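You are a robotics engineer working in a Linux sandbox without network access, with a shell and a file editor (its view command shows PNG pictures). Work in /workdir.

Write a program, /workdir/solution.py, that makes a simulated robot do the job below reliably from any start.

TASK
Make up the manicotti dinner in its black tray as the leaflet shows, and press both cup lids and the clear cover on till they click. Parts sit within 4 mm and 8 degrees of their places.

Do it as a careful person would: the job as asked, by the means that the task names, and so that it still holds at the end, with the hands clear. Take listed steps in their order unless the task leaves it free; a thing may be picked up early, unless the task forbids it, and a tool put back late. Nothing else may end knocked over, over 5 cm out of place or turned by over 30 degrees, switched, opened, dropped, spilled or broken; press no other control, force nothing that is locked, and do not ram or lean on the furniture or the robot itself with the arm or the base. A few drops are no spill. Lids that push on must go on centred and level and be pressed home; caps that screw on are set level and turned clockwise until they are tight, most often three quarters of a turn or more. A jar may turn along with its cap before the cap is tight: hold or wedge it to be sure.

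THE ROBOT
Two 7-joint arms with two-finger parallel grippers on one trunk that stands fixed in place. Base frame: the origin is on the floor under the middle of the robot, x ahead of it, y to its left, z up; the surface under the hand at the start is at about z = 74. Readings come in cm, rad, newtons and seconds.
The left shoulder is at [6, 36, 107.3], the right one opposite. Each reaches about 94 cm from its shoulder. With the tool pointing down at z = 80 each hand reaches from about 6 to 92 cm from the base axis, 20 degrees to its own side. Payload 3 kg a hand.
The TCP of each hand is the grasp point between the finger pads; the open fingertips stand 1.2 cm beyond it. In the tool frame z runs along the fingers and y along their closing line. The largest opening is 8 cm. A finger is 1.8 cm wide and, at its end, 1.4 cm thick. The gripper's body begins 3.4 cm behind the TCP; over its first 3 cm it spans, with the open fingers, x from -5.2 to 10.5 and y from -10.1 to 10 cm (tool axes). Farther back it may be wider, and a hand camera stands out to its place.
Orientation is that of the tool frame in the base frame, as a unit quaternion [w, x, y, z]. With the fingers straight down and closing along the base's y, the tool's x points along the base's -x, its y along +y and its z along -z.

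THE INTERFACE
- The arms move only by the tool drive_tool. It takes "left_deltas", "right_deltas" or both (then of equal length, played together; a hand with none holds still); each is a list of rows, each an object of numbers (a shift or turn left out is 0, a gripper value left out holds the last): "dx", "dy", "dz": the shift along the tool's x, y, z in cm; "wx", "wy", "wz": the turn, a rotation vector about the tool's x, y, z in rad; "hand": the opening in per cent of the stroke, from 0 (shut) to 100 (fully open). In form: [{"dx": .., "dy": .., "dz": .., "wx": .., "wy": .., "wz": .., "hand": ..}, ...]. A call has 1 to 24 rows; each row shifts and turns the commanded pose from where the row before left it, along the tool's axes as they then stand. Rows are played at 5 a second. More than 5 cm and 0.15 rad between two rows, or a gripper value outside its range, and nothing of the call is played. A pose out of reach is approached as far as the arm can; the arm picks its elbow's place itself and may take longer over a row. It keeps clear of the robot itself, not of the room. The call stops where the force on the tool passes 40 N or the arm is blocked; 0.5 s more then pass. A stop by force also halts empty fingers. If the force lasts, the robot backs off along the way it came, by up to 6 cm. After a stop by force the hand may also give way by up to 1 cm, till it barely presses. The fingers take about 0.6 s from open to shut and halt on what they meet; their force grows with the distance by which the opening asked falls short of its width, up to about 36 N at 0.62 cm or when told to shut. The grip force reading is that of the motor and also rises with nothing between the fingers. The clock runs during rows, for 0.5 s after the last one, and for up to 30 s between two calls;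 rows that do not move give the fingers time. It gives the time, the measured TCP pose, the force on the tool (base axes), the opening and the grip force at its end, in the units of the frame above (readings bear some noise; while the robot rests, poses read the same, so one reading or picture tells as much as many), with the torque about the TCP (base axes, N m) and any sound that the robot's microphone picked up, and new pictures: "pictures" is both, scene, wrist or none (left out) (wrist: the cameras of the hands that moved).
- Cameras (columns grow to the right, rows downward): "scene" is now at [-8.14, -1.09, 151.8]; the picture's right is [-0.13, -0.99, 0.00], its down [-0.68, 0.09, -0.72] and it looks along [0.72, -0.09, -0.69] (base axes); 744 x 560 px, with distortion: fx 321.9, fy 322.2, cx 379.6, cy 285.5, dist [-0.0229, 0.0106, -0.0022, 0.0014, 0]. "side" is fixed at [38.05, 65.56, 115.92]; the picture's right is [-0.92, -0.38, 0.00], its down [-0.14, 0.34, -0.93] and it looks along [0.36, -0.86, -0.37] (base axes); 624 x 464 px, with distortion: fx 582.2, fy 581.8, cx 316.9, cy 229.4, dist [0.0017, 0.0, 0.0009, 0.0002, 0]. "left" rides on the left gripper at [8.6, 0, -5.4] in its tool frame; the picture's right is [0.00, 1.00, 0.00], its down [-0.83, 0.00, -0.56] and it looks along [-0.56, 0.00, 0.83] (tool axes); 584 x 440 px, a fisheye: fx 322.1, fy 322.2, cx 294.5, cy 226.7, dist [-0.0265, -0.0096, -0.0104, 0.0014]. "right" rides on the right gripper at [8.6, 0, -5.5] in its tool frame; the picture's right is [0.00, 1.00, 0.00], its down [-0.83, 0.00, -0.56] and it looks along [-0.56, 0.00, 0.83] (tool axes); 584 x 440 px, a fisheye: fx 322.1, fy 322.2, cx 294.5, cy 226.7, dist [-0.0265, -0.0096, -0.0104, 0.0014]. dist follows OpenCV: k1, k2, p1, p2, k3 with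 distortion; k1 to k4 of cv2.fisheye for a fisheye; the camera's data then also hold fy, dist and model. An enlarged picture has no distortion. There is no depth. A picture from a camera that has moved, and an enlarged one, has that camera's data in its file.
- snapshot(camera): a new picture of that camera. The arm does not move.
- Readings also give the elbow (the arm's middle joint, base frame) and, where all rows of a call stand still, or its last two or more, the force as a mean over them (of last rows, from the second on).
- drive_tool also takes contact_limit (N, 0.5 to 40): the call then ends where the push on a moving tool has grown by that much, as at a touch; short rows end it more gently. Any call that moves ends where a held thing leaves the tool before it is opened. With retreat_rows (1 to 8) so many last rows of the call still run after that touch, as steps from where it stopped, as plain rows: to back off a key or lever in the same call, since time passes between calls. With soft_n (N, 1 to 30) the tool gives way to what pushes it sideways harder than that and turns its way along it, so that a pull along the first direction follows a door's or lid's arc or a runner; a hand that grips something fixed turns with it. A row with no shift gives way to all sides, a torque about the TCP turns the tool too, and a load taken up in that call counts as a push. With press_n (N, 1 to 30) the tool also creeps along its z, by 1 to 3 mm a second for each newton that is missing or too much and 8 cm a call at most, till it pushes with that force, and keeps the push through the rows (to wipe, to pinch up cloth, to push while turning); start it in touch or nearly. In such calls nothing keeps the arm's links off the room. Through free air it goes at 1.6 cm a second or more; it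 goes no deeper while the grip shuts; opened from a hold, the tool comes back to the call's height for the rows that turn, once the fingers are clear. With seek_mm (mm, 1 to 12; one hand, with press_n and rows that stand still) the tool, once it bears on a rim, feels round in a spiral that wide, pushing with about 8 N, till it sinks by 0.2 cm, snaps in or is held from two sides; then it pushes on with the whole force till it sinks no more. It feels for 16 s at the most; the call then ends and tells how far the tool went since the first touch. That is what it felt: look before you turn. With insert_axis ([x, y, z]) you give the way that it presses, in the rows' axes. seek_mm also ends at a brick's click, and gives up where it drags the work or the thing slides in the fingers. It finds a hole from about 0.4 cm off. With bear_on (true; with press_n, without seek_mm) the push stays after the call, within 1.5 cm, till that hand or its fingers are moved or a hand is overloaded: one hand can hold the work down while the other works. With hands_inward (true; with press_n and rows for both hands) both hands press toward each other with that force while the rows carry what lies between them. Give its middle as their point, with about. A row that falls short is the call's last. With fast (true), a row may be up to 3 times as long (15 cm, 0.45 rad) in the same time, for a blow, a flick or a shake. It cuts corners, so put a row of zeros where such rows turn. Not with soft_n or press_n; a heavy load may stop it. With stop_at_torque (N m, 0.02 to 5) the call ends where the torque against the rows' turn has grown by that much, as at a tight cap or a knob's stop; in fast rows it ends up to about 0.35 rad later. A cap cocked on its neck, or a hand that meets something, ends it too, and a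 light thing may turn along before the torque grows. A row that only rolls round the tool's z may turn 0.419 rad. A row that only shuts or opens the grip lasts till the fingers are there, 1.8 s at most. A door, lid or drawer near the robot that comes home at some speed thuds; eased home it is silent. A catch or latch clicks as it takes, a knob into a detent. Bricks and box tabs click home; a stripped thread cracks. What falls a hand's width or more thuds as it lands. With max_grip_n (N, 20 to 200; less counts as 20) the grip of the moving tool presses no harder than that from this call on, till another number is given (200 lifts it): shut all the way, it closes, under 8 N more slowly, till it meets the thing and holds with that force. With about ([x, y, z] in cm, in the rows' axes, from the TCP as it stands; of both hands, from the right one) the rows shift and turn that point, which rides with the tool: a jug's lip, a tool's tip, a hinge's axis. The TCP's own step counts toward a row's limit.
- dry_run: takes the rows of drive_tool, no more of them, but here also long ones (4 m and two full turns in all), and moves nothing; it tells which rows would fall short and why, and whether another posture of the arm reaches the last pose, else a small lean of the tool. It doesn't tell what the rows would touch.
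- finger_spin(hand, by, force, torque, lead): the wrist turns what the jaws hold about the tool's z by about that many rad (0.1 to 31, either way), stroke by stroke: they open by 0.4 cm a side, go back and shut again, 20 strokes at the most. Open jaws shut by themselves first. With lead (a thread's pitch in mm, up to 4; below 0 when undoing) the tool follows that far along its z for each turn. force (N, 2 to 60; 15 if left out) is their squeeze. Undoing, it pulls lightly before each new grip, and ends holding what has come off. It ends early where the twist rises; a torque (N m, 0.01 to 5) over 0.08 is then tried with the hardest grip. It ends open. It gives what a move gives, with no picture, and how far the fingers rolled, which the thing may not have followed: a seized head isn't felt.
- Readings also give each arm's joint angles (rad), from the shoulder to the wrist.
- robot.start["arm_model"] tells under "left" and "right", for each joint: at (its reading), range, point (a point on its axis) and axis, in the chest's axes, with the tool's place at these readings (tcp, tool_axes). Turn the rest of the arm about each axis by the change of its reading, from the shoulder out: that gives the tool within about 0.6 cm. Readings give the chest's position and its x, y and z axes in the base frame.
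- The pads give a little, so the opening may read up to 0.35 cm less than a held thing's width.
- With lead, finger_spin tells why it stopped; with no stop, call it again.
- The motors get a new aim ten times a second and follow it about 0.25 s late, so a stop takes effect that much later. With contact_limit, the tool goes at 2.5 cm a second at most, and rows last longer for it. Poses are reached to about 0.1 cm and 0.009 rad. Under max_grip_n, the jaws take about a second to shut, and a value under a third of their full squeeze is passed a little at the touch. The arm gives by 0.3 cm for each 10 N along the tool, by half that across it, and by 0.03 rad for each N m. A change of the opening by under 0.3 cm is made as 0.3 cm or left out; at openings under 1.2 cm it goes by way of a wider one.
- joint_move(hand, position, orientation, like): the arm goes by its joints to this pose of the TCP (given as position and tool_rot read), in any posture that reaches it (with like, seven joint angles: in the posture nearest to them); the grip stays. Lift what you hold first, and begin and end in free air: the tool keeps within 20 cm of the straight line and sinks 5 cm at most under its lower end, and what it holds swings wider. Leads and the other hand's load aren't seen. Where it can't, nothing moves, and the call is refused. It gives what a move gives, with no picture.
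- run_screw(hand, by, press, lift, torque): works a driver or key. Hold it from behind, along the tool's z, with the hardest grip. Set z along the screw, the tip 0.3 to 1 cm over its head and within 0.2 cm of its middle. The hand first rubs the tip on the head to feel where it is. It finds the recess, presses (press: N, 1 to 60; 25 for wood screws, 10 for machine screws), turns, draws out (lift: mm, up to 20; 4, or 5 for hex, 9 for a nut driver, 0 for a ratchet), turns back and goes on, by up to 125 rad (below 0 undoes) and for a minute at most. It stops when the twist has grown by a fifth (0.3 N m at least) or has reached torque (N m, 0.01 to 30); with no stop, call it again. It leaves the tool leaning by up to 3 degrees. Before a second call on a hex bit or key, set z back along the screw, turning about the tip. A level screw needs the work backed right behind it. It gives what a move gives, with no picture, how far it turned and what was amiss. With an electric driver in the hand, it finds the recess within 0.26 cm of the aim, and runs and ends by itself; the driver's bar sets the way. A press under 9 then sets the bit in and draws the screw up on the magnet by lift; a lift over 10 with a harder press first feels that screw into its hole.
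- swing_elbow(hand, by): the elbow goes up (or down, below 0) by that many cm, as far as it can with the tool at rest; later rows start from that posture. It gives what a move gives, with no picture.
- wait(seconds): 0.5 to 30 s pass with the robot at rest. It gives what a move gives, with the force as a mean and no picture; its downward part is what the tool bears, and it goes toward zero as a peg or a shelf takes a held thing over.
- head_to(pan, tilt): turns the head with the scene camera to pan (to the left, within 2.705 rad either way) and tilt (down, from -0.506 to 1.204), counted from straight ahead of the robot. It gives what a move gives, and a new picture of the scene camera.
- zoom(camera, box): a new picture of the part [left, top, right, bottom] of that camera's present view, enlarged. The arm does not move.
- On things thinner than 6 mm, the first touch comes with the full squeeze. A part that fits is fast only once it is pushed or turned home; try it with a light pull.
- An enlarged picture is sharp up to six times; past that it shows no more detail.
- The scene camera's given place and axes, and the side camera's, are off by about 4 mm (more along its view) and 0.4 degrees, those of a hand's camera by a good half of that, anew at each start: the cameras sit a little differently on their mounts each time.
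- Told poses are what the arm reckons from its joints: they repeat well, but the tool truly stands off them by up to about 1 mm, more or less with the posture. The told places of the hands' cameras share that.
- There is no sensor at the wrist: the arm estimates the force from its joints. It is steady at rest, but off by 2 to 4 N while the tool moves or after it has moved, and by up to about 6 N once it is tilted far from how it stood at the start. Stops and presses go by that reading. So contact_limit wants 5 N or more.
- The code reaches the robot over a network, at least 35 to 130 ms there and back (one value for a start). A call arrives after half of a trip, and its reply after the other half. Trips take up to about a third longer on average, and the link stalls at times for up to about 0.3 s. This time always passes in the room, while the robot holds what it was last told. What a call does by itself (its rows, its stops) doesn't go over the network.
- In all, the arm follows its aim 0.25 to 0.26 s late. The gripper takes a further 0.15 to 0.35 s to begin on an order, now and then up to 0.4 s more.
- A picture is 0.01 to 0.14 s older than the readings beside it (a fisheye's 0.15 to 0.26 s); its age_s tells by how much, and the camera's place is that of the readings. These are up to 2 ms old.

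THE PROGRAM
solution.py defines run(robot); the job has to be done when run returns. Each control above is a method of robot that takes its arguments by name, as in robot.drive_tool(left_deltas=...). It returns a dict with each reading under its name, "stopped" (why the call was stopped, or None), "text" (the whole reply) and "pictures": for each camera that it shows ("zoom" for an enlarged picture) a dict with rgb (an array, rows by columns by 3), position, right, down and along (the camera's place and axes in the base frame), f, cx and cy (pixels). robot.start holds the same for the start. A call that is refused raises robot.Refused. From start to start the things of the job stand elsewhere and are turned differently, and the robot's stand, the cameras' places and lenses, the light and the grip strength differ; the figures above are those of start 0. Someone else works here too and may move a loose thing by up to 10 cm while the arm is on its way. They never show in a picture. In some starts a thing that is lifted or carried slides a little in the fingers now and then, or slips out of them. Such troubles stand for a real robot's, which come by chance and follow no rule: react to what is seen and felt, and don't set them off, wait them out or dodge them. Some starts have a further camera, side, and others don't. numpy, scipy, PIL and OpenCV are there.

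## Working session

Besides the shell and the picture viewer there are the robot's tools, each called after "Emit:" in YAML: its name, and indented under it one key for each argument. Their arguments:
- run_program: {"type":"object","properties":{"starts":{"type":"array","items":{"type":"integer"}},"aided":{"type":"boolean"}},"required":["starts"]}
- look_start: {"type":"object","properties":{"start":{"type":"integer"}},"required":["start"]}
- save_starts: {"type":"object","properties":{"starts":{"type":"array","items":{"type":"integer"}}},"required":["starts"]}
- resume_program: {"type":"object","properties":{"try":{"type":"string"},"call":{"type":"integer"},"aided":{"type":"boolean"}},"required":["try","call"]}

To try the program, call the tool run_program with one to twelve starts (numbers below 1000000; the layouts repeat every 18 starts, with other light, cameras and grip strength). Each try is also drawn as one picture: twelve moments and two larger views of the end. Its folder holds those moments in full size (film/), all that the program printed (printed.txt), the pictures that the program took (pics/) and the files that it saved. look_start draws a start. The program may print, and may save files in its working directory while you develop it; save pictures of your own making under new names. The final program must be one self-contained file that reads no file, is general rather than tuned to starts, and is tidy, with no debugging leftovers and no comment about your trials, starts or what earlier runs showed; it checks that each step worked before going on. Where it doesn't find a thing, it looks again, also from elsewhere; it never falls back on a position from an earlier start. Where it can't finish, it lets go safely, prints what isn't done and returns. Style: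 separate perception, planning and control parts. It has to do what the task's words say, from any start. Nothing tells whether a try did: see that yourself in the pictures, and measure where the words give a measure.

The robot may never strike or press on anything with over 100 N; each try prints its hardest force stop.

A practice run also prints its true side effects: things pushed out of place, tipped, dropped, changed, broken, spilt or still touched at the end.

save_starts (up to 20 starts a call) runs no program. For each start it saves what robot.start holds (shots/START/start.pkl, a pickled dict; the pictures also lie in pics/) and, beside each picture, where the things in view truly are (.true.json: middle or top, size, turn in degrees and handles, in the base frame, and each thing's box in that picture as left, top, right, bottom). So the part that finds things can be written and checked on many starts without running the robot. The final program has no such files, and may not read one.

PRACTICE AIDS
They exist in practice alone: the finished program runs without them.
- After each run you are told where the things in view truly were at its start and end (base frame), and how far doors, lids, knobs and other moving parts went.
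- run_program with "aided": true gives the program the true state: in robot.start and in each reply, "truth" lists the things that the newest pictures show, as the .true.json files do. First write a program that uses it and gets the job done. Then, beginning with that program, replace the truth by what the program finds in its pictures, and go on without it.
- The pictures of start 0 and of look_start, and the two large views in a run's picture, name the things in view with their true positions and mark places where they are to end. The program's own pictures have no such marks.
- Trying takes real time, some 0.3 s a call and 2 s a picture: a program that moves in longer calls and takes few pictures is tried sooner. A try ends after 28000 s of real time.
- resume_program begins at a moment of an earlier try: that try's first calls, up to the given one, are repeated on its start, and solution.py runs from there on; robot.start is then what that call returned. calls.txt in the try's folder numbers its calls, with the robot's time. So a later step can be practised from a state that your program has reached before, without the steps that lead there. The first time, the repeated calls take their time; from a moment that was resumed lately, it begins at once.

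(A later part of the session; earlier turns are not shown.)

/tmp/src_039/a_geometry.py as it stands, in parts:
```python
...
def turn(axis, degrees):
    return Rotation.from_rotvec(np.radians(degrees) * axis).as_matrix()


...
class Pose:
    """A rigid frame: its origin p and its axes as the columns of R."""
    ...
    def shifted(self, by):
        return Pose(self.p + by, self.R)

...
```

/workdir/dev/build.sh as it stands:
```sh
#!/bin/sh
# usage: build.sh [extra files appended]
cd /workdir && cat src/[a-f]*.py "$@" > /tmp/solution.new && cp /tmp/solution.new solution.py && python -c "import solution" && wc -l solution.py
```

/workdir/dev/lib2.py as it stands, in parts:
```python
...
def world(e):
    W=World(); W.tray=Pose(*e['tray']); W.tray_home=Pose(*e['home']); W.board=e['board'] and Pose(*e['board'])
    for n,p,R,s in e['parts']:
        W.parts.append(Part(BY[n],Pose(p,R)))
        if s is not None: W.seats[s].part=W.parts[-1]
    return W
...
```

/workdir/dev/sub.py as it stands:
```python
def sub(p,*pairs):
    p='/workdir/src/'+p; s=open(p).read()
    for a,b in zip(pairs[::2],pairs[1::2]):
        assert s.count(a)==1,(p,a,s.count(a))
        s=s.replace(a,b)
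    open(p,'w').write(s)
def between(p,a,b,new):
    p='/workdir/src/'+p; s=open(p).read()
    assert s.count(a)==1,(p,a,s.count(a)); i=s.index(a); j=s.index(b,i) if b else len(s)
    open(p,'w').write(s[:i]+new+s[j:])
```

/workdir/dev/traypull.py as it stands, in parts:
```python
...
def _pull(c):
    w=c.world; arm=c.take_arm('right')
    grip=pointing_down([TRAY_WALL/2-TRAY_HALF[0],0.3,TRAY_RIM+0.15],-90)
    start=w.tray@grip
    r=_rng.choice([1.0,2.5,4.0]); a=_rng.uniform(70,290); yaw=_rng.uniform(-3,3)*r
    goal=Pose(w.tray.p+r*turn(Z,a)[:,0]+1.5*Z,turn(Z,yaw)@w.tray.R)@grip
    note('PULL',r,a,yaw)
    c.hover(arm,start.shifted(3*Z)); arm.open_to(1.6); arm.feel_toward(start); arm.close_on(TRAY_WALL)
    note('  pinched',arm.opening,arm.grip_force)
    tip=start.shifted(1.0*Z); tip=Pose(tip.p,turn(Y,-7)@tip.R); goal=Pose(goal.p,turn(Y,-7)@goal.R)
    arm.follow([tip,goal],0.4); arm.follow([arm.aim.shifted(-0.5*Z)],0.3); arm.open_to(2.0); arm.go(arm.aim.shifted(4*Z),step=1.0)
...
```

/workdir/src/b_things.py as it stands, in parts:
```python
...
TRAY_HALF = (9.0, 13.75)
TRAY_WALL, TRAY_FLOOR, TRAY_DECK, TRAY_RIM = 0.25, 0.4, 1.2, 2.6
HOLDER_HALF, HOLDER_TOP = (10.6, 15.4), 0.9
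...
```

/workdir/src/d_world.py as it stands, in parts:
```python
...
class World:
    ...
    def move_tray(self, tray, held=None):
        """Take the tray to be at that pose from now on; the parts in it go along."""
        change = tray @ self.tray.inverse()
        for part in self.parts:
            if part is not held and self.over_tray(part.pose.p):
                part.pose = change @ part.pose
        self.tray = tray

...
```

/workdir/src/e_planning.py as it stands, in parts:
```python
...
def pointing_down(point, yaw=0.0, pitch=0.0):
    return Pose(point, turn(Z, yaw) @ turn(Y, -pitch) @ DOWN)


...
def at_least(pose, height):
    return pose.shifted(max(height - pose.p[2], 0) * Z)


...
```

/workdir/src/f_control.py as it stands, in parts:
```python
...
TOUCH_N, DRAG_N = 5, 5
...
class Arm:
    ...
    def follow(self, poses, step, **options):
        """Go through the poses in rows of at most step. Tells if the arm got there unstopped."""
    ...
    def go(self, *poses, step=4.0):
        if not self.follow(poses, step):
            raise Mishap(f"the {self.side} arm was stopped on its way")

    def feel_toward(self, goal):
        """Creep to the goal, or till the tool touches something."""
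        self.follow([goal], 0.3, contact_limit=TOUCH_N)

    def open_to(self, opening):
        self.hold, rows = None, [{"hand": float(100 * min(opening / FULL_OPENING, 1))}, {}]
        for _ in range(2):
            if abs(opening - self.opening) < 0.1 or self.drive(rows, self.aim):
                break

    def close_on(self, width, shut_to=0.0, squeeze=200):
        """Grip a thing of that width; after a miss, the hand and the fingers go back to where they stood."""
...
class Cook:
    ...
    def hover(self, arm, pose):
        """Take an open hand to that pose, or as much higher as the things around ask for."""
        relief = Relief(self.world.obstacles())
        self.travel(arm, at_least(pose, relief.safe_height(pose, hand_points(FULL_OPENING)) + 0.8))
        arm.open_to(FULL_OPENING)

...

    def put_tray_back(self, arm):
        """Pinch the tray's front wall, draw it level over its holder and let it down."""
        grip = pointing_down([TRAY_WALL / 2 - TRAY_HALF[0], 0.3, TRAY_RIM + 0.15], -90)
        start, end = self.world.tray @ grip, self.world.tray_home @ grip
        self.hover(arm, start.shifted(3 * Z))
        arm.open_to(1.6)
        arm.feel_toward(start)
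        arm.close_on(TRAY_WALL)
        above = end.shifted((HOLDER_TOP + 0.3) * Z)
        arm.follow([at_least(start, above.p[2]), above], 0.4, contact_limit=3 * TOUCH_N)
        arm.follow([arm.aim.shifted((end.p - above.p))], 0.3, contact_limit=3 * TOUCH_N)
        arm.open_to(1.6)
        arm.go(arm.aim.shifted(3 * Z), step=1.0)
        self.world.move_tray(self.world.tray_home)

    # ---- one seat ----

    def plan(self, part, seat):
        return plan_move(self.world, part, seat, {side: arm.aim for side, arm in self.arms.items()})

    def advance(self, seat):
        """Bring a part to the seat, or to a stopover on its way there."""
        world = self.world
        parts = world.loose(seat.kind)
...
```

```bash
cd /workdir; for s in 58 21 33; do echo == $s; awk '/PULL/{p=1} /MOVE/{p=0} p' runs/045_start$s/out.txt | grep -v "loose\|sway\|see \|SWING" | cut -c1-230; done
```

```text
== 58
[77 115s] PULL 2.5 269.4250919013673 -5.101229606995399
[80 123s]   felt [ 0.01 -0.    0.05] 0.13 [1.6, 0.6, 1.0]
[81 125s]   pinched 0.22 32.2
[85 130s] PRINT spinach manicotti for the slot 4: deliberate
[90 138s]   tray False [0.07 0.   0.01] -0.07
[93 142s]   tray False [0.07 0.   0.01] -0.07
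[96 146s]   tray False [0.07 0.   0.01] -0.07
[96 146s]   SEEK 24 True [ 77.82 -16.41  74.98] -5.5 tilt 0.4 ('dinner tray', [77.8, -16.4, 76.3], -95.0, 0)
[96 146s] PRINT The tray has left its holder.
[100 160s]   felt [-0.01 -0.06  0.03] 0.38 [0.7, 1.8, 1.5]
[105 167s]   PUT BACK [ 68.7  -13.75  79.71]
[109 174s]   tray True [ 0.01 -0.    0.  ] -0.08
[109 174s]   minded False ('dinner tray', [77.6, -14.0, 75.3], -90.0, 0)
[249 389s] PULL 2.5 197.57037538034717 6.77686816068912
[252 398s]   felt [-0.07 -0.01 -0.02] 0.31 [1.6, 1.8, 1.1]
[253 399s]   pinched 0.22 32.2
[384 608s] PULL 2.5 139.64599360478846 -0.9214300720482216
[387 618s]   felt [-0.01 -0.01  0.04] 0.29 [1.9, 1.8, 2.0]
[388 620s]   pinched 0.22 32.4
[392 626s] PRINT marinara cup for the back cup pocket: deliberate
[397 634s]   tray False [-0.01  0.07 -0.  ] -0.03
[400 638s]   tray False [-0.01  0.07 -0.  ] -0.03
[403 642s]   tray False [-0.01  0.07 -0.  ] -0.03
[403 642s]   SEEK 77 True [ 76.39 -13.75  74.76] -2.7 tilt 3.5 ('dinner tray', [76.4, -13.8, 76.1], -92.0, 3)
[403 642s] PRINT The tray has left its holder.
[407 655s]   felt [ 0.1  -0.03  0.07] 0.10 [1.0, 0.9, 0.7]
[412 663s]   PUT BACK [ 68.74 -13.62  79.72]
[416 670s]   tray True [ 0.02  0.01 -0.02] -0.12
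[416 670s]   minded False ('dinner tray', [77.6, -14.0, 75.3], -90.0, 0)
== 21
[75 115s] PULL 1.0 221.1583261040473 1.7871111233971693
[78 123s]   felt [0.03 0.06 0.  ] 0.25 [0.0, -0.5, 1.0]
[79 125s]   pinched 0.24 38.9
[83 130s] PRINT spinach manicotti for the slot 4: deliberate
[88 138s]   tray False [0.01 0.08 0.05] -0.00
[91 142s]   tray False [0.01 0.08 0.05] -0.00
[94 147s]   tray False [0.01 0.08 0.05] -0.00
[94 147s]   SEEK 24 True [ 77.08 -14.62  74.94] 1.4 tilt 3.6 ('dinner tray', [77.1, -14.6, 76.2], -89.0, 4)
[94 147s] PRINT The tray has left its holder.
[98 160s]   felt [ 0.06  0.03 -0.03] 0.27 [0.0, -1.6, 0.8]
[103 166s]   PUT BACK [ 68.77 -13.71  79.7 ]
[107 173s]   tray True [ 0.03 -0.03  0.02] 0.07
[107 173s]   minded False ('dinner tray', [77.7, -14.1, 75.3], -90.0, 0)
[245 382s] PULL 4.0 131.18651623932155 9.673756688263516
[248 391s]   felt [ 0.03 -0.01 -0.02] 0.27 [-0.2, -1.4, 0.2]
[249 392s]   pinched 0.24 39.3
[253 399s] PRINT meatball for the round pocket 3: deliberate
[258 406s]   tray False [ 0.04 -0.02  0.03] 0.01
[261 409s]   tray False [ 0.04 -0.02  0.03] 0.01
[264 414s]   tray False [ 0.04 -0.02  0.03] 0.01
[264 414s]   SEEK 56 True [ 75.39 -11.06  75.02] 9.1 tilt 3.7 ('dinner tray', [75.5, -11.2, 76.3], -81.0, 4)
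[264 414s] PRINT The tray has left its holder.
[267 426s]   felt [ 0.03  0.04 -0.01] 0.29 [-0.3, -1.4, 0.4]
[269 430s]    drive_tool {'contact_limit': 15} [67.61, -12.85, 77.97] [-1.3, -1.5, 0.4] stopped in row 8 (right hand): the force on the tool changed by as much as was asked; the  []
[270 432s]    drive_tool {'contact_limit': 15} [67.57, -12.83, 77.74] [-4.1, -1.9, 1.0] stopped in row 4 (right hand): the force on the tool changed by as much as was asked; the  []
[272 434s]   PUT BACK [ 67.7  -12.87  80.62]
[276 441s]   tray False [0. 0. 0.] 0.00
[279 444s]   tray False [0. 0. 0.] 0.00
[282 449s]   tray False [0. 0. 0.] 0.00
[282 449s]   SEEK 59 True [ 76.41 -12.29  74.9 ] 5.6 tilt 0.7 ('dinner tray', [76.4, -12.4, 76.2], -84.0, 1)
[282 449s] PRINT The tray has left its holder.
[286 463s]   felt [ 0.04 -0.01  0.09] 0.09 [-0.4, -2.2, 1.1]
[288 466s]    drive_tool {'contact_limit': 15} [67.59, -12.92, 77.87] [-1.3, -2.9, 1.2] stopped in row 5 (right hand): the force on the tool changed by as much as was asked; the  []
[289 467s]    drive_tool {'contact_limit': 15} [67.55, -12.88, 77.85] [-3.8, -3.0, 2.4] stopped in row 4 (right hand): the force on the tool changed by as much as was asked; the  []
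[291 470s]   PUT BACK [ 67.58 -12.93  80.77]
[295 476s]   tray False [0. 0. 0.] 0.00
[298 480s]   tray False [0. 0. 0.] 0.00
[301 485s]   tray False [0. 0. 0.] 0.00
[301 485s]   SEEK 62 True [ 76.39 -12.32  74.89] 5.5 tilt 0.7 ('dinner tray', [76.4, -12.4, 76.2], -85.0, 1)
[301 485s] PRINT The tray has left its holder.
[305 498s]   felt [ 0.    0.05 -0.07] 0.25 [-1.2, -1.6, 0.4]
[307 501s]    drive_tool {'contact_limit': 15} [67.65, -12.97, 77.73] [0.3, -2.3, 0.0] stopped in row 5 (right hand): the force on the tool changed by as much as was asked; the  []
[308 502s]    drive_tool {'contact_limit': 15} [67.72, -12.94, 77.66] [-0.1, -2.8, 0.4] stopped in row 4 (right hand): the force on the tool changed by as much as was asked; the  []
[310 505s]   PUT BACK [ 67.66 -13.    80.58]
[314 512s]   tray False [0. 0. 0.] 0.00
[317 515s]   tray False [0. 0. 0.] 0.00
[320 520s]   tray False [0. 0. 0.] 0.00
[320 520s]   SEEK 65 True [ 76.55 -12.68  74.98] 3.9 tilt 0.2 ('dinner tray', [76.5, -12.7, 76.3], -86.0, 0)
[320 520s] PRINT The tray has left its holder.
[324 533s]   felt [-0.05  0.03 -0.  ] 0.23 [0.8, -1.4, 1.6]
[329 540s]   PUT BACK [ 68.71 -13.68  79.79]
[333 547s]   tray True [ 0.   -0.04 -0.01] -0.06
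[333 547s]   minded False ('dinner tray', [77.6, -14.1, 75.3], -90.0, 0)
[452 731s] PULL 2.5 99.94245886103941 -1.8334725487085246
[455 740s]   felt [0.12 0.   0.01] 0.30 [-0.4, -0.4, 0.0]
[456 742s]   pinched 0.24 39.3
[460 749s] PRINT cup lid for the top of the marinara cup: deliberate
[465 756s]   tray True [-0.   -0.06  0.04] -0.03
[465 756s]   minded True ('dinner tray', [77.6, -13.9, 75.7], -91.0, 3)
[473 768s]   tray True [0.01 0.03 0.02] -0.04
[476 772s]   tray True [-0.08  0.03  0.09] -0.09
== 33
[187 282s] PULL 1.0 268.4662549261304 2.758556536385819
[190 291s]   felt [-0.04  0.02  0.  ] 0.26 [-1.9, -1.2, -1.4]
[191 292s]   pinched 0.22 39.9
[365 557s] PULL 4.0 215.45591972679358 -9.645033708136445
[368 565s]   felt [-0.12  0.09 -0.02] 0.24 [0.0, -2.1, -0.9]
[369 567s]   pinched 0.22 39.9
[373 573s] PRINT meatball for the round pocket 1: deliberate
[378 581s]   tray False [ 0.05  0.02 -0.  ] 0.05
[381 585s]   tray False [ 0.05  0.02 -0.  ] 0.05
[384 590s]   tray False [ 0.05  0.02 -0.  ] 0.05
[384 590s]   SEEK 76 True [ 74.4  -16.73  74.89] -8.7 tilt 3.6 ('dinner tray', [74.5, -16.4, 76.3], -99.0, 4)
[384 590s] PRINT The tray has left its holder.
[388 602s]   felt [-0.03  0.08 -0.07] 0.31 [-0.7, -0.1, -1.4]
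[390 606s]    drive_tool {'contact_limit': 15} [67.74, -13.87, 77.92] [-3.5, 0.8, 1.5] stopped in row 9 (right hand): the force on the tool changed by as much as was asked; the  []
[391 608s]    drive_tool {'contact_limit': 15} [67.72, -13.85, 77.63] [-5.4, 1.4, 3.3] stopped in row 4 (right hand): the force on the tool changed by as much as was asked; the  []
[393 611s]   PUT BACK [ 67.81 -13.92  80.53]
[397 618s]   tray False [0. 0. 0.] 0.00
[400 621s]   tray False [0. 0. 0.] 0.00
[403 626s]   tray False [0. 0. 0.] 0.00
[403 626s]   SEEK 79 True [ 76.4  -14.71  74.88] -5.5 tilt 3.5 ('dinner tray', [76.5, -14.7, 76.2], -95.0, 3)
[403 626s] PRINT The tray has left its holder.
[407 639s]   felt [0.03 0.05 0.03] 0.22 [-0.3, -1.5, -0.3]
[409 642s]    drive_tool {'contact_limit': 15} [67.79, -13.41, 78.04] [-1.9, 0.6, 0.7] stopped in row 4 (right hand): the force on the tool changed by as much as was asked; the  []
[410 643s]    drive_tool {'contact_limit': 15} [67.74, -13.45, 77.78] [-5.1, -3.0, 5.0] stopped in row 4 (right hand): the force on the tool changed by as much as was asked; the  []
[412 646s]   PUT BACK [ 67.88 -13.47  80.65]
[416 653s]   tray False [0. 0. 0.] 0.00
[419 656s]   tray False [0. 0. 0.] 0.00
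[422 661s]   tray False [0. 0. 0.] 0.00
[422 661s]   SEEK 82 True [ 76.4  -14.7   74.87] -5.5 tilt 3.4 ('dinner tray', [76.5, -14.7, 76.2], -95.0, 3)
[422 661s] PRINT The tray has left its holder.
[426 674s]   felt [ 0.04  0.03 -0.04] 0.32 [-1.6, -1.3, -0.4]
[428 677s]    drive_tool {'contact_limit': 15} [67.76, -13.38, 78.01] [-3.7, 0.9, 1.7] stopped in row 4 (right hand): the force on the tool changed by as much as was asked; the  []
[429 679s]    drive_tool {'contact_limit': 15} [67.73, -13.42, 77.57] [-3.9, 1.1, 2.4] stopped in row 4 (right hand): the force on the tool changed by as much as was asked; the  []
[431 682s]   PUT BACK [ 67.82 -13.47  80.46]
[435 689s]   tray False [0. 0. 0.] 0.00
[438 692s]   tray False [0. 0. 0.] 0.00
[441 697s]   tray False [0. 0. 0.] 0.00
[441 697s]   SEEK 85 True [ 76.41 -14.62  74.92] -5.5 tilt 3.7 ('dinner tray', [76.5, -14.6, 76.2], -95.0, 4)
[441 697s] PRINT The tray has left its holder.
[445 710s]   felt [0.01 0.06 0.03] 0.37 [-0.8, -0.8, -1.4]
[447 713s]    drive_tool {'contact_limit': 15} [67.73, -13.44, 78.03] [-3.0, -0.6, 0.5] stopped in row 4 (right hand): the force on the tool changed by as much as was asked; the  []
[448 715s]    drive_tool {'contact_limit': 15} [67.71, -13.42, 77.73] [-5.8, -2.0, 2.3] stopped in row 4 (right hand): the force on the tool changed by as much as was asked; the  []
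[450 718s]   PUT BACK [ 67.86 -13.42  80.7 ]
[454 725s]   tray False [0. 0. 0.] 0.00
[457 728s]   tray False [0. 0. 0.] 0.00
[460 733s]   tray False [0. 0. 0.] 0.00
[460 733s]   SEEK 88 True [ 76.41 -14.61  74.93] -5.5 tilt 3.8 ('dinner tray', [76.5, -14.6, 76.2], -95.0, 4)
[460 733s] PRINT The tray has left its holder.
[464 746s]   felt [-0.03  0.06 -0.14] 0.09 [-2.3, 1.2, -1.4]
[466 749s]    drive_tool {'contact_limit': 15} [67.75, -13.4, 78.01] [-4.7, 0.4, 0.9] stopped in row 4 (right hand): the force on the tool changed by as much as was asked; the  []
[467 750s]    drive_tool {'contact_limit': 15} [67.73, -13.42, 77.73] [-6.3, 0.5, 2.5] stopped in row 4 (right hand): the force on the tool changed by as much as was asked; the  []
[469 753s]   PUT BACK [ 67.85 -13.42  80.63]
[469 753s] PRINT Giving up: the tray won't go back into its holder (Unfinished).
[472 759s] PRINT Not done: marinara cup (back cup pocket), pesto cup (front cup pocket), cup lid (top of the marinara cup), cup lid (top of the pesto cup), clear cover (tray's rim)
[472 759s] cpu 41 elbow ymin -40.81
```

View /workdir/runs/045_start33/film.png

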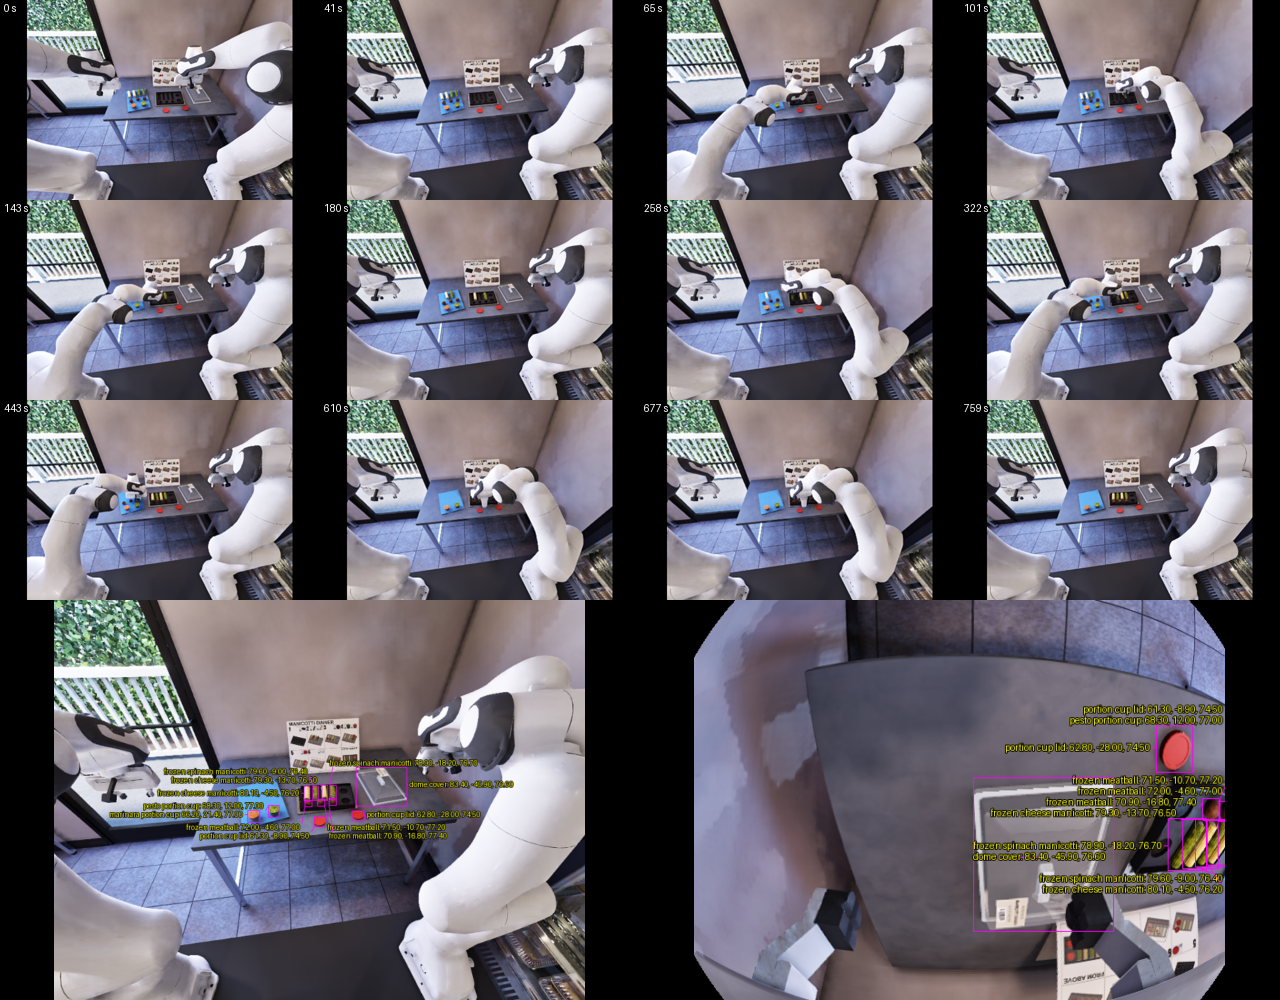

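```bash
cd /workdir; python - <<'E'
exec(open('dev/sub.py').read())
between('f_control.py','    def put_tray_back(self, arm):','    # ---- one seat','''    def put_tray_back(self, arm):
        """Pinch the tray's front wall, raise its far side and bring it into its holder from the front."""
        grip = pointing_down([TRAY_WALL / 2 - TRAY_HALF[0], 0.3, TRAY_RIM + 0.15], -90)
        start, end = self.world.tray @ grip, self.world.tray_home @ grip
        self.hover(arm, start.shifted(3 * Z))
        arm.open_to(1.6)
        arm.feel_toward(start)
        arm.close_on(TRAY_WALL)
        raised = Pose(end.p + (HOLDER_TOP + 0.5) * Z, turn(self.world.tray_home.R[:, 1], -8) @ end.R)
        lifted = Pose(at_least(start, raised.p[2]).p, raised.R @ end.R.T @ start.R)
        ahead = self.world.tray_home.R[:, 0]
        arm.follow([lifted, raised.shifted(-1.5 * ahead), raised, end], 0.3, contact_limit=3 * TOUCH_N)
        arm.open_to(1.6)
        arm.go(arm.aim.shifted(3 * Z), step=1.0)
        self.world.move_tray(self.world.tray_home)

''')
E
sed -i 's/r=_rng.choice(\[1.0,2.5,4.0\])/r=_rng.choice([2.5,4.0,4.0])/; s/if not PULLS: PULLS.update(.*/if not PULLS: PULLS.update({int(_rng.integers(2,6)):0,7:0,int(_rng.integers(8,10)):0,int(_rng.integers(10,12)):0})/' dev/traypull.py
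dev/build.sh dev/hooks.py dev/traypull.py
```

```text
1969 solution.py
```

Emit:
run_program:
  starts: [33,21,10,47]
  aided: true

```text
start 33: the program ran to its end; ended at 887 s after 560 calls; force stops 0; side effects: none; picture: runs/046_start33/film.png
truly, at the start (base frame, cm): frozen cheese manicotti middle [84.6, 28.6, 76.6], turned -74.0 degrees; frozen spinach manicotti middle [86.9, 18.5, 76.6], turned -81.0 degrees; frozen cheese manicotti middle [85.8, 23.5, 76.6], turned -75.0 degrees; frozen spinach manicotti middle [88.1, 13.4, 76.6], turned -79.0 degrees; frozen meatball middle [73.8, 25.1, 76.9], turned -77.0 degrees; frozen meatball middle [75.9, 18.6, 76.9], turned -27.0 degrees; frozen meatball middle [76.8, 11.9, 76.9], turned 23.0 degrees; marinara portion cup middle [66.2, 21.4, 77.0], turned -77.0 degrees; pesto portion cup middle [68.3, 12.0, 77.0], turned -77.0 degrees; portion cup lid middle [61.3, -8.9, 74.5], turned -67.0 degrees; portion cup lid middle [62.8, -28.0, 74.5], turned -90.0 degrees; dome cover middle [83.4, -45.9, 76.6], turned 5.0 degrees; dinner tray middle [77.6, -14.0, 75.3], turned -90.0 degrees; prep board middle [78.8, 19.3, 74.6], turned -77.0 degrees
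truly, at the end (base frame, cm): frozen cheese manicotti middle [80.2, -12.8, 75.8], turned -90.0 degrees; frozen spinach manicotti middle [80.2, -8.2, 75.8], turned -89.0 degrees; frozen cheese manicotti middle [80.3, -3.6, 75.8], turned -89.0 degrees; frozen spinach manicotti middle [80.2, -17.4, 75.8], turned -90.0 degrees; frozen meatball middle [72.3, -4.4, 76.2], turned -113.0 degrees; frozen meatball middle [72.3, -10.6, 76.2], turned -54.0 degrees; frozen meatball middle [72.3, -16.6, 76.1], turned 7.0 degrees; marinara portion cup middle [81.8, -23.4, 76.2], turned -108.0 degrees; pesto portion cup middle [73.6, -23.3, 76.2], turned -84.0 degrees; portion cup lid middle [73.6, -23.3, 77.9], turned -51.0 degrees; portion cup lid middle [81.8, -23.4, 77.9], turned -76.0 degrees; dome cover middle [77.7, -13.9, 78.6], turned -90.0 degrees
cheese manicotti for the slot 1: deliberate
The tray has left its holder.
The tray has left its holder.
pesto cup for the front cup pocket: deliberate
The tray has left its holder.
The dinner is made up; lids and cover clicked home.

start 21: the program ran to its end; ended at 814 s after 498 calls; force stops 1, the hardest at 41 N; side effects: none; picture: runs/046_start21/film.png
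truly, at the start (base frame, cm): frozen cheese manicotti middle [83.4, 22.2, 76.6], turned -99.0 degrees; frozen spinach manicotti middle [81.4, 12.0, 76.6], turned -106.0 degrees; frozen cheese manicotti middle [82.4, 17.1, 76.6], turned -100.0 degrees; frozen spinach manicotti middle [80.3, 6.9, 76.6], turned -104.0 degrees; frozen meatball middle [72.2, 23.4, 76.9], turned -102.0 degrees; frozen meatball middle [71.4, 16.7, 76.9], turned -52.0 degrees; frozen meatball middle [69.4, 10.1, 76.9], turned -2.0 degrees; marinara portion cup middle [63.6, 23.1, 77.0], turned -102.0 degrees; pesto portion cup middle [61.7, 13.7, 77.0], turned -102.0 degrees; portion cup lid middle [60.6, -10.1, 74.5], turned -86.0 degrees; portion cup lid middle [61.9, -24.0, 74.5], turned -78.0 degrees; dome cover middle [71.1, -43.7, 76.6], turned -8.0 degrees; dinner tray middle [77.6, -14.0, 75.3], turned -90.0 degrees; prep board middle [74.2, 16.1, 74.6], turned -102.0 degrees
truly, at the end (base frame, cm): frozen cheese manicotti middle [80.3, -3.8, 75.8], turned -90.0 degrees; frozen spinach manicotti middle [80.3, -8.4, 75.8], turned -90.0 degrees; frozen cheese manicotti middle [80.2, -12.9, 75.8], turned -90.0 degrees; frozen spinach manicotti middle [80.2, -17.5, 75.8], turned -91.0 degrees; frozen meatball middle [72.3, -4.5, 76.2], turned -105.0 degrees; frozen meatball middle [72.2, -10.6, 76.2], turned -68.0 degrees; frozen meatball middle [72.3, -16.6, 76.1], turned 15.0 degrees; marinara portion cup middle [81.7, -23.3, 76.2], turned -116.0 degrees; pesto portion cup middle [73.5, -23.3, 76.2], turned -116.0 degrees; portion cup lid middle [73.5, -23.3, 77.9], turned -71.0 degrees; portion cup lid middle [81.7, -23.3, 77.9], turned -63.0 degrees; dome cover middle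 [77.7, -13.9, 78.6], turned -90.0 degrees
meatball for the round pocket 3: deliberate
The tray has left its holder.
meatball for the round pocket 1: deliberate
The tray has left its holder.
The tray has left its holder.
The dinner is made up; lids and cover clicked home.

start 10: the program ran to its end; ended at 981 s after 610 calls; force stops 2, the hardest at 48 N; side effects: none; picture: runs/046_start10/film.png
truly, at the start (base frame, cm): frozen cheese manicotti middle [83.1, 22.1, 76.6], turned -87.0 degrees; frozen spinach manicotti middle [83.1, 11.7, 76.6], turned -94.0 degrees; frozen cheese manicotti middle [83.1, 16.9, 76.6], turned -88.0 degrees; frozen spinach manicotti middle [83.2, 6.5, 76.6], turned -92.0 degrees; frozen meatball middle [71.8, 21.0, 76.9], turned -90.0 degrees; frozen meatball middle [72.4, 14.2, 76.9], turned -40.0 degrees; frozen meatball middle [71.9, 7.4, 76.9], turned 10.0 degrees; marinara portion cup middle [63.5, 18.9, 77.0], turned -90.0 degrees; pesto portion cup middle [63.6, 9.3, 77.0], turned -90.0 degrees; portion cup lid middle [60.7, -18.1, 74.5], turned -93.0 degrees; portion cup lid middle [59.8, -26.8, 74.5], turned -107.0 degrees; dome cover middle [80.9, -48.5, 76.6], turned -11.0 degrees; dinner tray middle [77.6, -14.0, 75.3], turned -90.0 degrees; prep board middle [75.3, 14.2, 74.6], turned -90.0 degrees
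truly, at the end (base frame, cm): frozen cheese manicotti middle [80.2, -3.7, 75.8], turned -90.0 degrees; frozen spinach manicotti middle [80.2, -8.4, 75.8], turned -90.0 degrees; frozen cheese manicotti middle [80.2, -12.9, 75.8], turned -90.0 degrees; frozen spinach manicotti middle [80.3, -17.5, 75.8], turned -90.0 degrees; frozen meatball middle [72.3, -4.5, 76.1], turned -119.0 degrees; frozen meatball middle [72.3, -10.6, 76.2], turned -102.0 degrees; frozen meatball middle [72.3, -16.7, 76.1], turned 26.0 degrees; marinara portion cup middle [81.8, -23.3, 76.2], turned -87.0 degrees; pesto portion cup middle [73.6, -23.3, 76.2], turned -7.0 degrees; portion cup lid middle [81.8, -23.3, 77.9], turned -76.0 degrees; portion cup lid middle [73.6, -23.3, 77.9], turned -89.0 degrees; dome cover middle [77.7, -14.0, 78.6], turned -90.0 degrees
meatball for the round pocket 2: the left arm was stopped on its way
The tray has left its holder.
The tray has left its holder.
The tray has left its holder.
cup lid for the top of the pesto cup: deliberate
The tray has left its holder.
The dinner is made up; lids and cover clicked home.

start 47: the program ran to its end; ended at 1055 s after 620 calls; force stops 1, the hardest at 42 N; side effects: none; picture: runs/046_start47/film.png
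truly, at the start (base frame, cm): frozen cheese manicotti middle [82.2, 25.9, 76.6], turned -84.0 degrees; frozen spinach manicotti middle [82.7, 15.5, 76.6], turned -91.0 degrees; frozen cheese manicotti middle [82.4, 20.7, 76.6], turned -85.0 degrees; frozen spinach manicotti middle [82.9, 10.3, 76.6], turned -89.0 degrees; frozen meatball middle [71.0, 24.4, 76.9], turned -87.0 degrees; frozen meatball middle [71.9, 17.6, 76.9], turned -37.0 degrees; frozen meatball middle [71.6, 10.8, 76.9], turned 13.0 degrees; marinara portion cup middle [62.8, 22.0, 77.0], turned -87.0 degrees; pesto portion cup middle [63.2, 12.4, 77.0], turned -87.0 degrees; portion cup lid middle [62.1, -10.9, 74.5], turned -76.0 degrees; portion cup lid middle [60.2, -30.9, 74.5], turned -58.0 degrees; dome cover middle [82.2, -42.9, 76.6], turned -4.0 degrees; prep board middle [74.8, 17.7, 74.6], turned -87.0 degrees; dinner tray middle [77.6, -14.0, 75.3], turned -90.0 degrees
truly, at the end (base frame, cm): frozen cheese manicotti middle [80.4, -3.7, 75.8], turned -90.0 degrees; frozen spinach manicotti middle [80.3, -8.3, 75.8], turned -90.0 degrees; frozen cheese manicotti middle [80.3, -12.9, 75.8], turned -90.0 degrees; frozen spinach manicotti middle [80.2, -17.5, 75.8], turned -90.0 degrees; frozen meatball middle [72.3, -4.4, 76.1], turned -97.0 degrees; frozen meatball middle [72.4, -10.6, 76.2], turned -52.0 degrees; frozen meatball middle [72.3, -16.6, 76.1], turned 25.0 degrees; marinara portion cup middle [81.8, -23.4, 76.2], turned -127.0 degrees; pesto portion cup middle [73.7, -23.4, 76.2], turned -79.0 degrees; portion cup lid middle [73.7, -23.4, 77.9], turned -60.0 degrees; portion cup lid middle [81.8, -23.4, 77.9], turned -45.0 degrees; dome cover middle [77.7,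 -14.0, 78.6], turned -90.0 degrees
spinach manicotti for the slot 4: the part slipped out of the fingers
cheese manicotti for the slot 3: deliberate
The tray has left its holder.
meatball for the round pocket 1: deliberate
The tray has left its holder.
pesto cup for the front cup pocket: the part slipped out of the fingers
The tray has left its holder.
The tray has left its holder.
The tray has left its holder.
The dinner is made up; lids and cover clicked home.
```

```bash
cd /workdir; for s in 33 21 10 47; do echo == $s; grep "PULL\|SEEK\|minded\|PRINT\|contact_limit': 15\|40 N\|passed\|max_grip_n.*stopped\|drive_tool {} " runs/046_start$s/out.txt | cut -c1-200; done
```

```text
== 33
[192 293s] PULL 4.0 165.29071069814586 2.4548676887762415
[200 310s] PRINT cheese manicotti for the slot 1: deliberate
[211 326s]   SEEK 44 True [ 73.72 -13.    74.95] 2.4 tilt 1.1 ('dinner tray', [73.8, -13.0, 76.2], -88.0, 1)
[211 326s] PRINT The tray has left its holder.
[223 354s]   minded False ('dinner tray', [77.5, -14.0, 75.3], -90.0, 0)
[317 494s] PULL 2.5 167.50698233302307 0.6437704064147143
[366 570s]   SEEK 72 True [ 75.43 -13.78  74.89] 1.6 tilt 0.3 ('dinner tray', [75.5, -13.8, 76.2], -88.0, 0)
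[366 570s] PRINT The tray has left its holder.
[378 600s]   minded False ('dinner tray', [77.5, -14.0, 75.3], -90.0, 0)
[425 672s] PULL 2.5 88.0197369736305 1.8744366999336837
[433 691s] PRINT pesto cup for the front cup pocket: deliberate
[438 698s]   minded True ('dinner tray', [77.6, -13.9, 75.3], -90.0, 0)
[493 772s] PULL 2.5 217.65696301472414 5.876951593379873
[520 816s]   SEEK 103 True [ 75.63 -15.56  74.98] 5.8 tilt 0.3 ('dinner tray', [75.7, -15.5, 76.3], -84.0, 0)
[520 816s] PRINT The tray has left its holder.
[532 845s]   minded False ('dinner tray', [77.6, -13.9, 75.3], -90.0, 0)
[560 887s] PRINT The dinner is made up; lids and cover clicked home.
== 21
[209 324s] PULL 4.0 276.4633198479544 0.947801481315377
[217 341s] PRINT meatball for the round pocket 3: deliberate
[228 358s]   SEEK 48 True [ 78.15 -18.07  74.94] 0.8 tilt 0.5 ('dinner tray', [78.1, -18.1, 76.3], -89.0, 0)
[228 358s] PRINT The tray has left its holder.
[241 388s]   minded False ('dinner tray', [77.8, -14.1, 75.8], -90.0, 3)
[289 460s] PULL 4.0 140.47189924318948 -0.9044706432149745
[297 476s] PRINT meatball for the round pocket 1: deliberate
[308 492s]   SEEK 64 True [ 74.96 -11.62  74.88] -1.2 tilt 0.9 ('dinner tray', [74.9, -11.7, 76.2], -91.0, 1)
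[308 492s] PRINT The tray has left its holder.
[320 521s]   minded False ('dinner tray', [77.7, -14.0, 75.3], -90.0, 0)
[370 606s] PULL 4.0 259.3926824764614 -7.278472403097984
[377 623s]    drive_tool {} [68.41, -15.04, 78.12] [-1.3, -1.3, 0.9]  ["right hand out of reach, approached as far as the arm can: row 1 (row 1: the arm can't take that pose from this posture; short b
[431 697s] PULL 4.0 239.80480624986387 1.9401930677872024
[436 711s]    drive_tool {} [68.07, -14.86, 78.47] [0.4, -3.1, -3.2] stopped in row 12 (right hand): the force on the tool passed its limit at 41 N (the readin []
[458 743s]   SEEK 93 True [ 77.01 -14.04  74.44] 1.2 tilt 2.9 ('dinner tray', [77.1, -14.1, 75.8], -89.0, 3)
[458 743s] PRINT The tray has left its holder.
[470 770s]   minded False ('dinner tray', [77.6, -14.0, 75.3], -90.0, 0)
[498 814s] PRINT The dinner is made up; lids and cover clicked home.
== 10
[215 325s] PULL 4.0 105.18596378566707 -1.3371684374627009
[242 372s]    drive_tool {} [72.59, -10.93, 80.16] [0.4, 2.7, 4.3] stopped in row 2 (left hand): the force on the tool passed its limit at 48 N (the readings []
[242 372s] PRINT meatball for the round pocket 2: the left arm was stopped on its way
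[256 394s]   SEEK 52 True [ 76.75 -10.77  74.99] -0.5 tilt 0.2 ('dinner tray', [76.7, -10.8, 76.3], -90.0, 0)
[256 394s] PRINT The tray has left its holder.
[268 426s]   minded False ('dinner tray', [77.6, -14.0, 75.3], -90.0, 0)
[317 501s] PULL 2.5 289.33355993570314 -0.6544008018275771
[366 577s]   SEEK 72 True [ 78.55 -16.44  74.96] -0.7 tilt 0.3 ('dinner tray', [78.5, -16.4, 76.3], -91.0, 0)
[366 577s] PRINT The tray has left its holder.
[378 608s]   minded False ('dinner tray', [77.6, -14.1, 75.3], -90.0, 0)
[403 647s] PULL 4.0 216.40531823189875 -4.754347358085976
[457 726s]   SEEK 87 True [ 75.9  -16.73  74.9 ] -3.0 tilt 1.0 ('dinner tray', [75.9, -16.4, 76.2], -93.0, 1)
[457 726s] PRINT The tray has left its holder.
[469 757s]   minded False ('dinner tray', [77.7, -13.9, 75.3], -90.0, 0)
[546 865s] PULL 4.0 229.2491457525224 1.6500297225998928
[551 879s]    drive_tool {} [67.98, -14.25, 78.03] [0.7, 4.2, -4.1] stopped in row 11 (right hand): the force on the tool passed its limit at 47 N (the readin []
[554 883s] PRINT cup lid for the top of the pesto cup: deliberate
[565 898s]   SEEK 106 True [ 76.77 -13.84  74.45] 0.0 tilt 3.1 ('dinner tray', [76.8, -14.1, 75.8], -89.0, 3)
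[565 898s] PRINT The tray has left its holder.
[577 927s]   minded False ('dinner tray', [77.6, -14.1, 75.3], -90.0, 0)
[610 981s] PRINT The dinner is made up; lids and cover clicked home.
== 47
[65 108s]    drive_tool {} [80.34, -14.6, 80.49] [0.9, 0.4, 0.4] stopped in row 11 (right hand): the held thing left the tool; the commanded pose is now th []
[65 108s] PRINT spinach manicotti for the slot 4: the part slipped out of the fingers
[70 114s]   minded True ('dinner tray', [77.6, -14.0, 75.3], -90.0, 0)
[152 244s] PULL 4.0 139.95366548445145 -5.584273643094955
[160 262s] PRINT cheese manicotti for the slot 3: deliberate
[171 279s]   SEEK 42 True [ 74.93 -11.51  74.99] -5.3 tilt 0.3 ('dinner tray', [74.9, -11.4, 76.3], -95.0, 0)
[171 279s] PRINT The tray has left its holder.
[184 311s]   minded False ('dinner tray', [77.6, -13.9, 75.8], -90.0, 2)
[328 545s] PULL 4.0 265.1132628823515 0.0043437586826975405
[336 563s] PRINT meatball for the round pocket 1: deliberate
[347 580s]   SEEK 76 True [ 77.55 -18.03  74.96] 0.8 tilt 3.7 ('dinner tray', [77.6, -17.9, 76.3], -89.0, 4)
[347 580s] PRINT The tray has left its holder.
[360 613s]   minded False ('dinner tray', [77.6, -14.0, 75.3], -90.0, 0)
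[399 683s]    drive_tool {} [62.98, -5.77, 79.98] [-0.6, 1.5, -0.1] stopped in row 19 (right hand): the held thing left the tool; the commanded pose is now th []
[399 683s] PRINT pesto cup for the front cup pocket: the part slipped out of the fingers
[404 689s]   minded True ('dinner tray', [77.6, -14.0, 75.3], -90.0, 0)
[431 731s] PULL 4.0 234.0935416240461 -1.7193052736535535
[458 781s]   SEEK 102 True [ 75.46 -17.63  74.94] -1.5 tilt 1.0 ('dinner tray', [75.4, -17.2, 76.2], -92.0, 1)
[458 781s] PRINT The tray has left its holder.
[476 820s]   SEEK 105 True [ 77.7  -13.56  74.44] -0.9 tilt 0.9 ('dinner tray', [77.7, -13.7, 75.8], -90.0, 2)
[476 820s] PRINT The tray has left its holder.
[488 849s]   minded False ('dinner tray', [77.5, -14.3, 75.8], -90.0, 2)
[513 880s]    drive_tool {} [81.96, -23.69, 80.66] [-0.3, 0.1, -0.4]  ['right hand out of reach, approached as far as the arm can: row 2 (row 2: the arm is stretched; short by 0.3 cm and 0.0 rad)']
[527 900s] PULL 4.0 90.44360952759564 -11.353386311296427
[532 915s]    drive_tool {} [68.9, -11.91, 77.81] [-0.2, 1.0, -3.5] stopped in row 15 (right hand): the force on the tool passed its limit at 42 N (the readin []
[554 947s]   SEEK 119 True [ 78.26 -15.6   74.96] -8.3 tilt 0.8 ('dinner tray', [78.2, -15.5, 76.3], -98.0, 0)
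[554 947s] PRINT The tray has left its holder.
[566 976s]   minded False ('dinner tray', [77.7, -14.0, 75.3], -90.0, 0)
[620 1055s] PRINT The dinner is made up; lids and cover clicked home.
```

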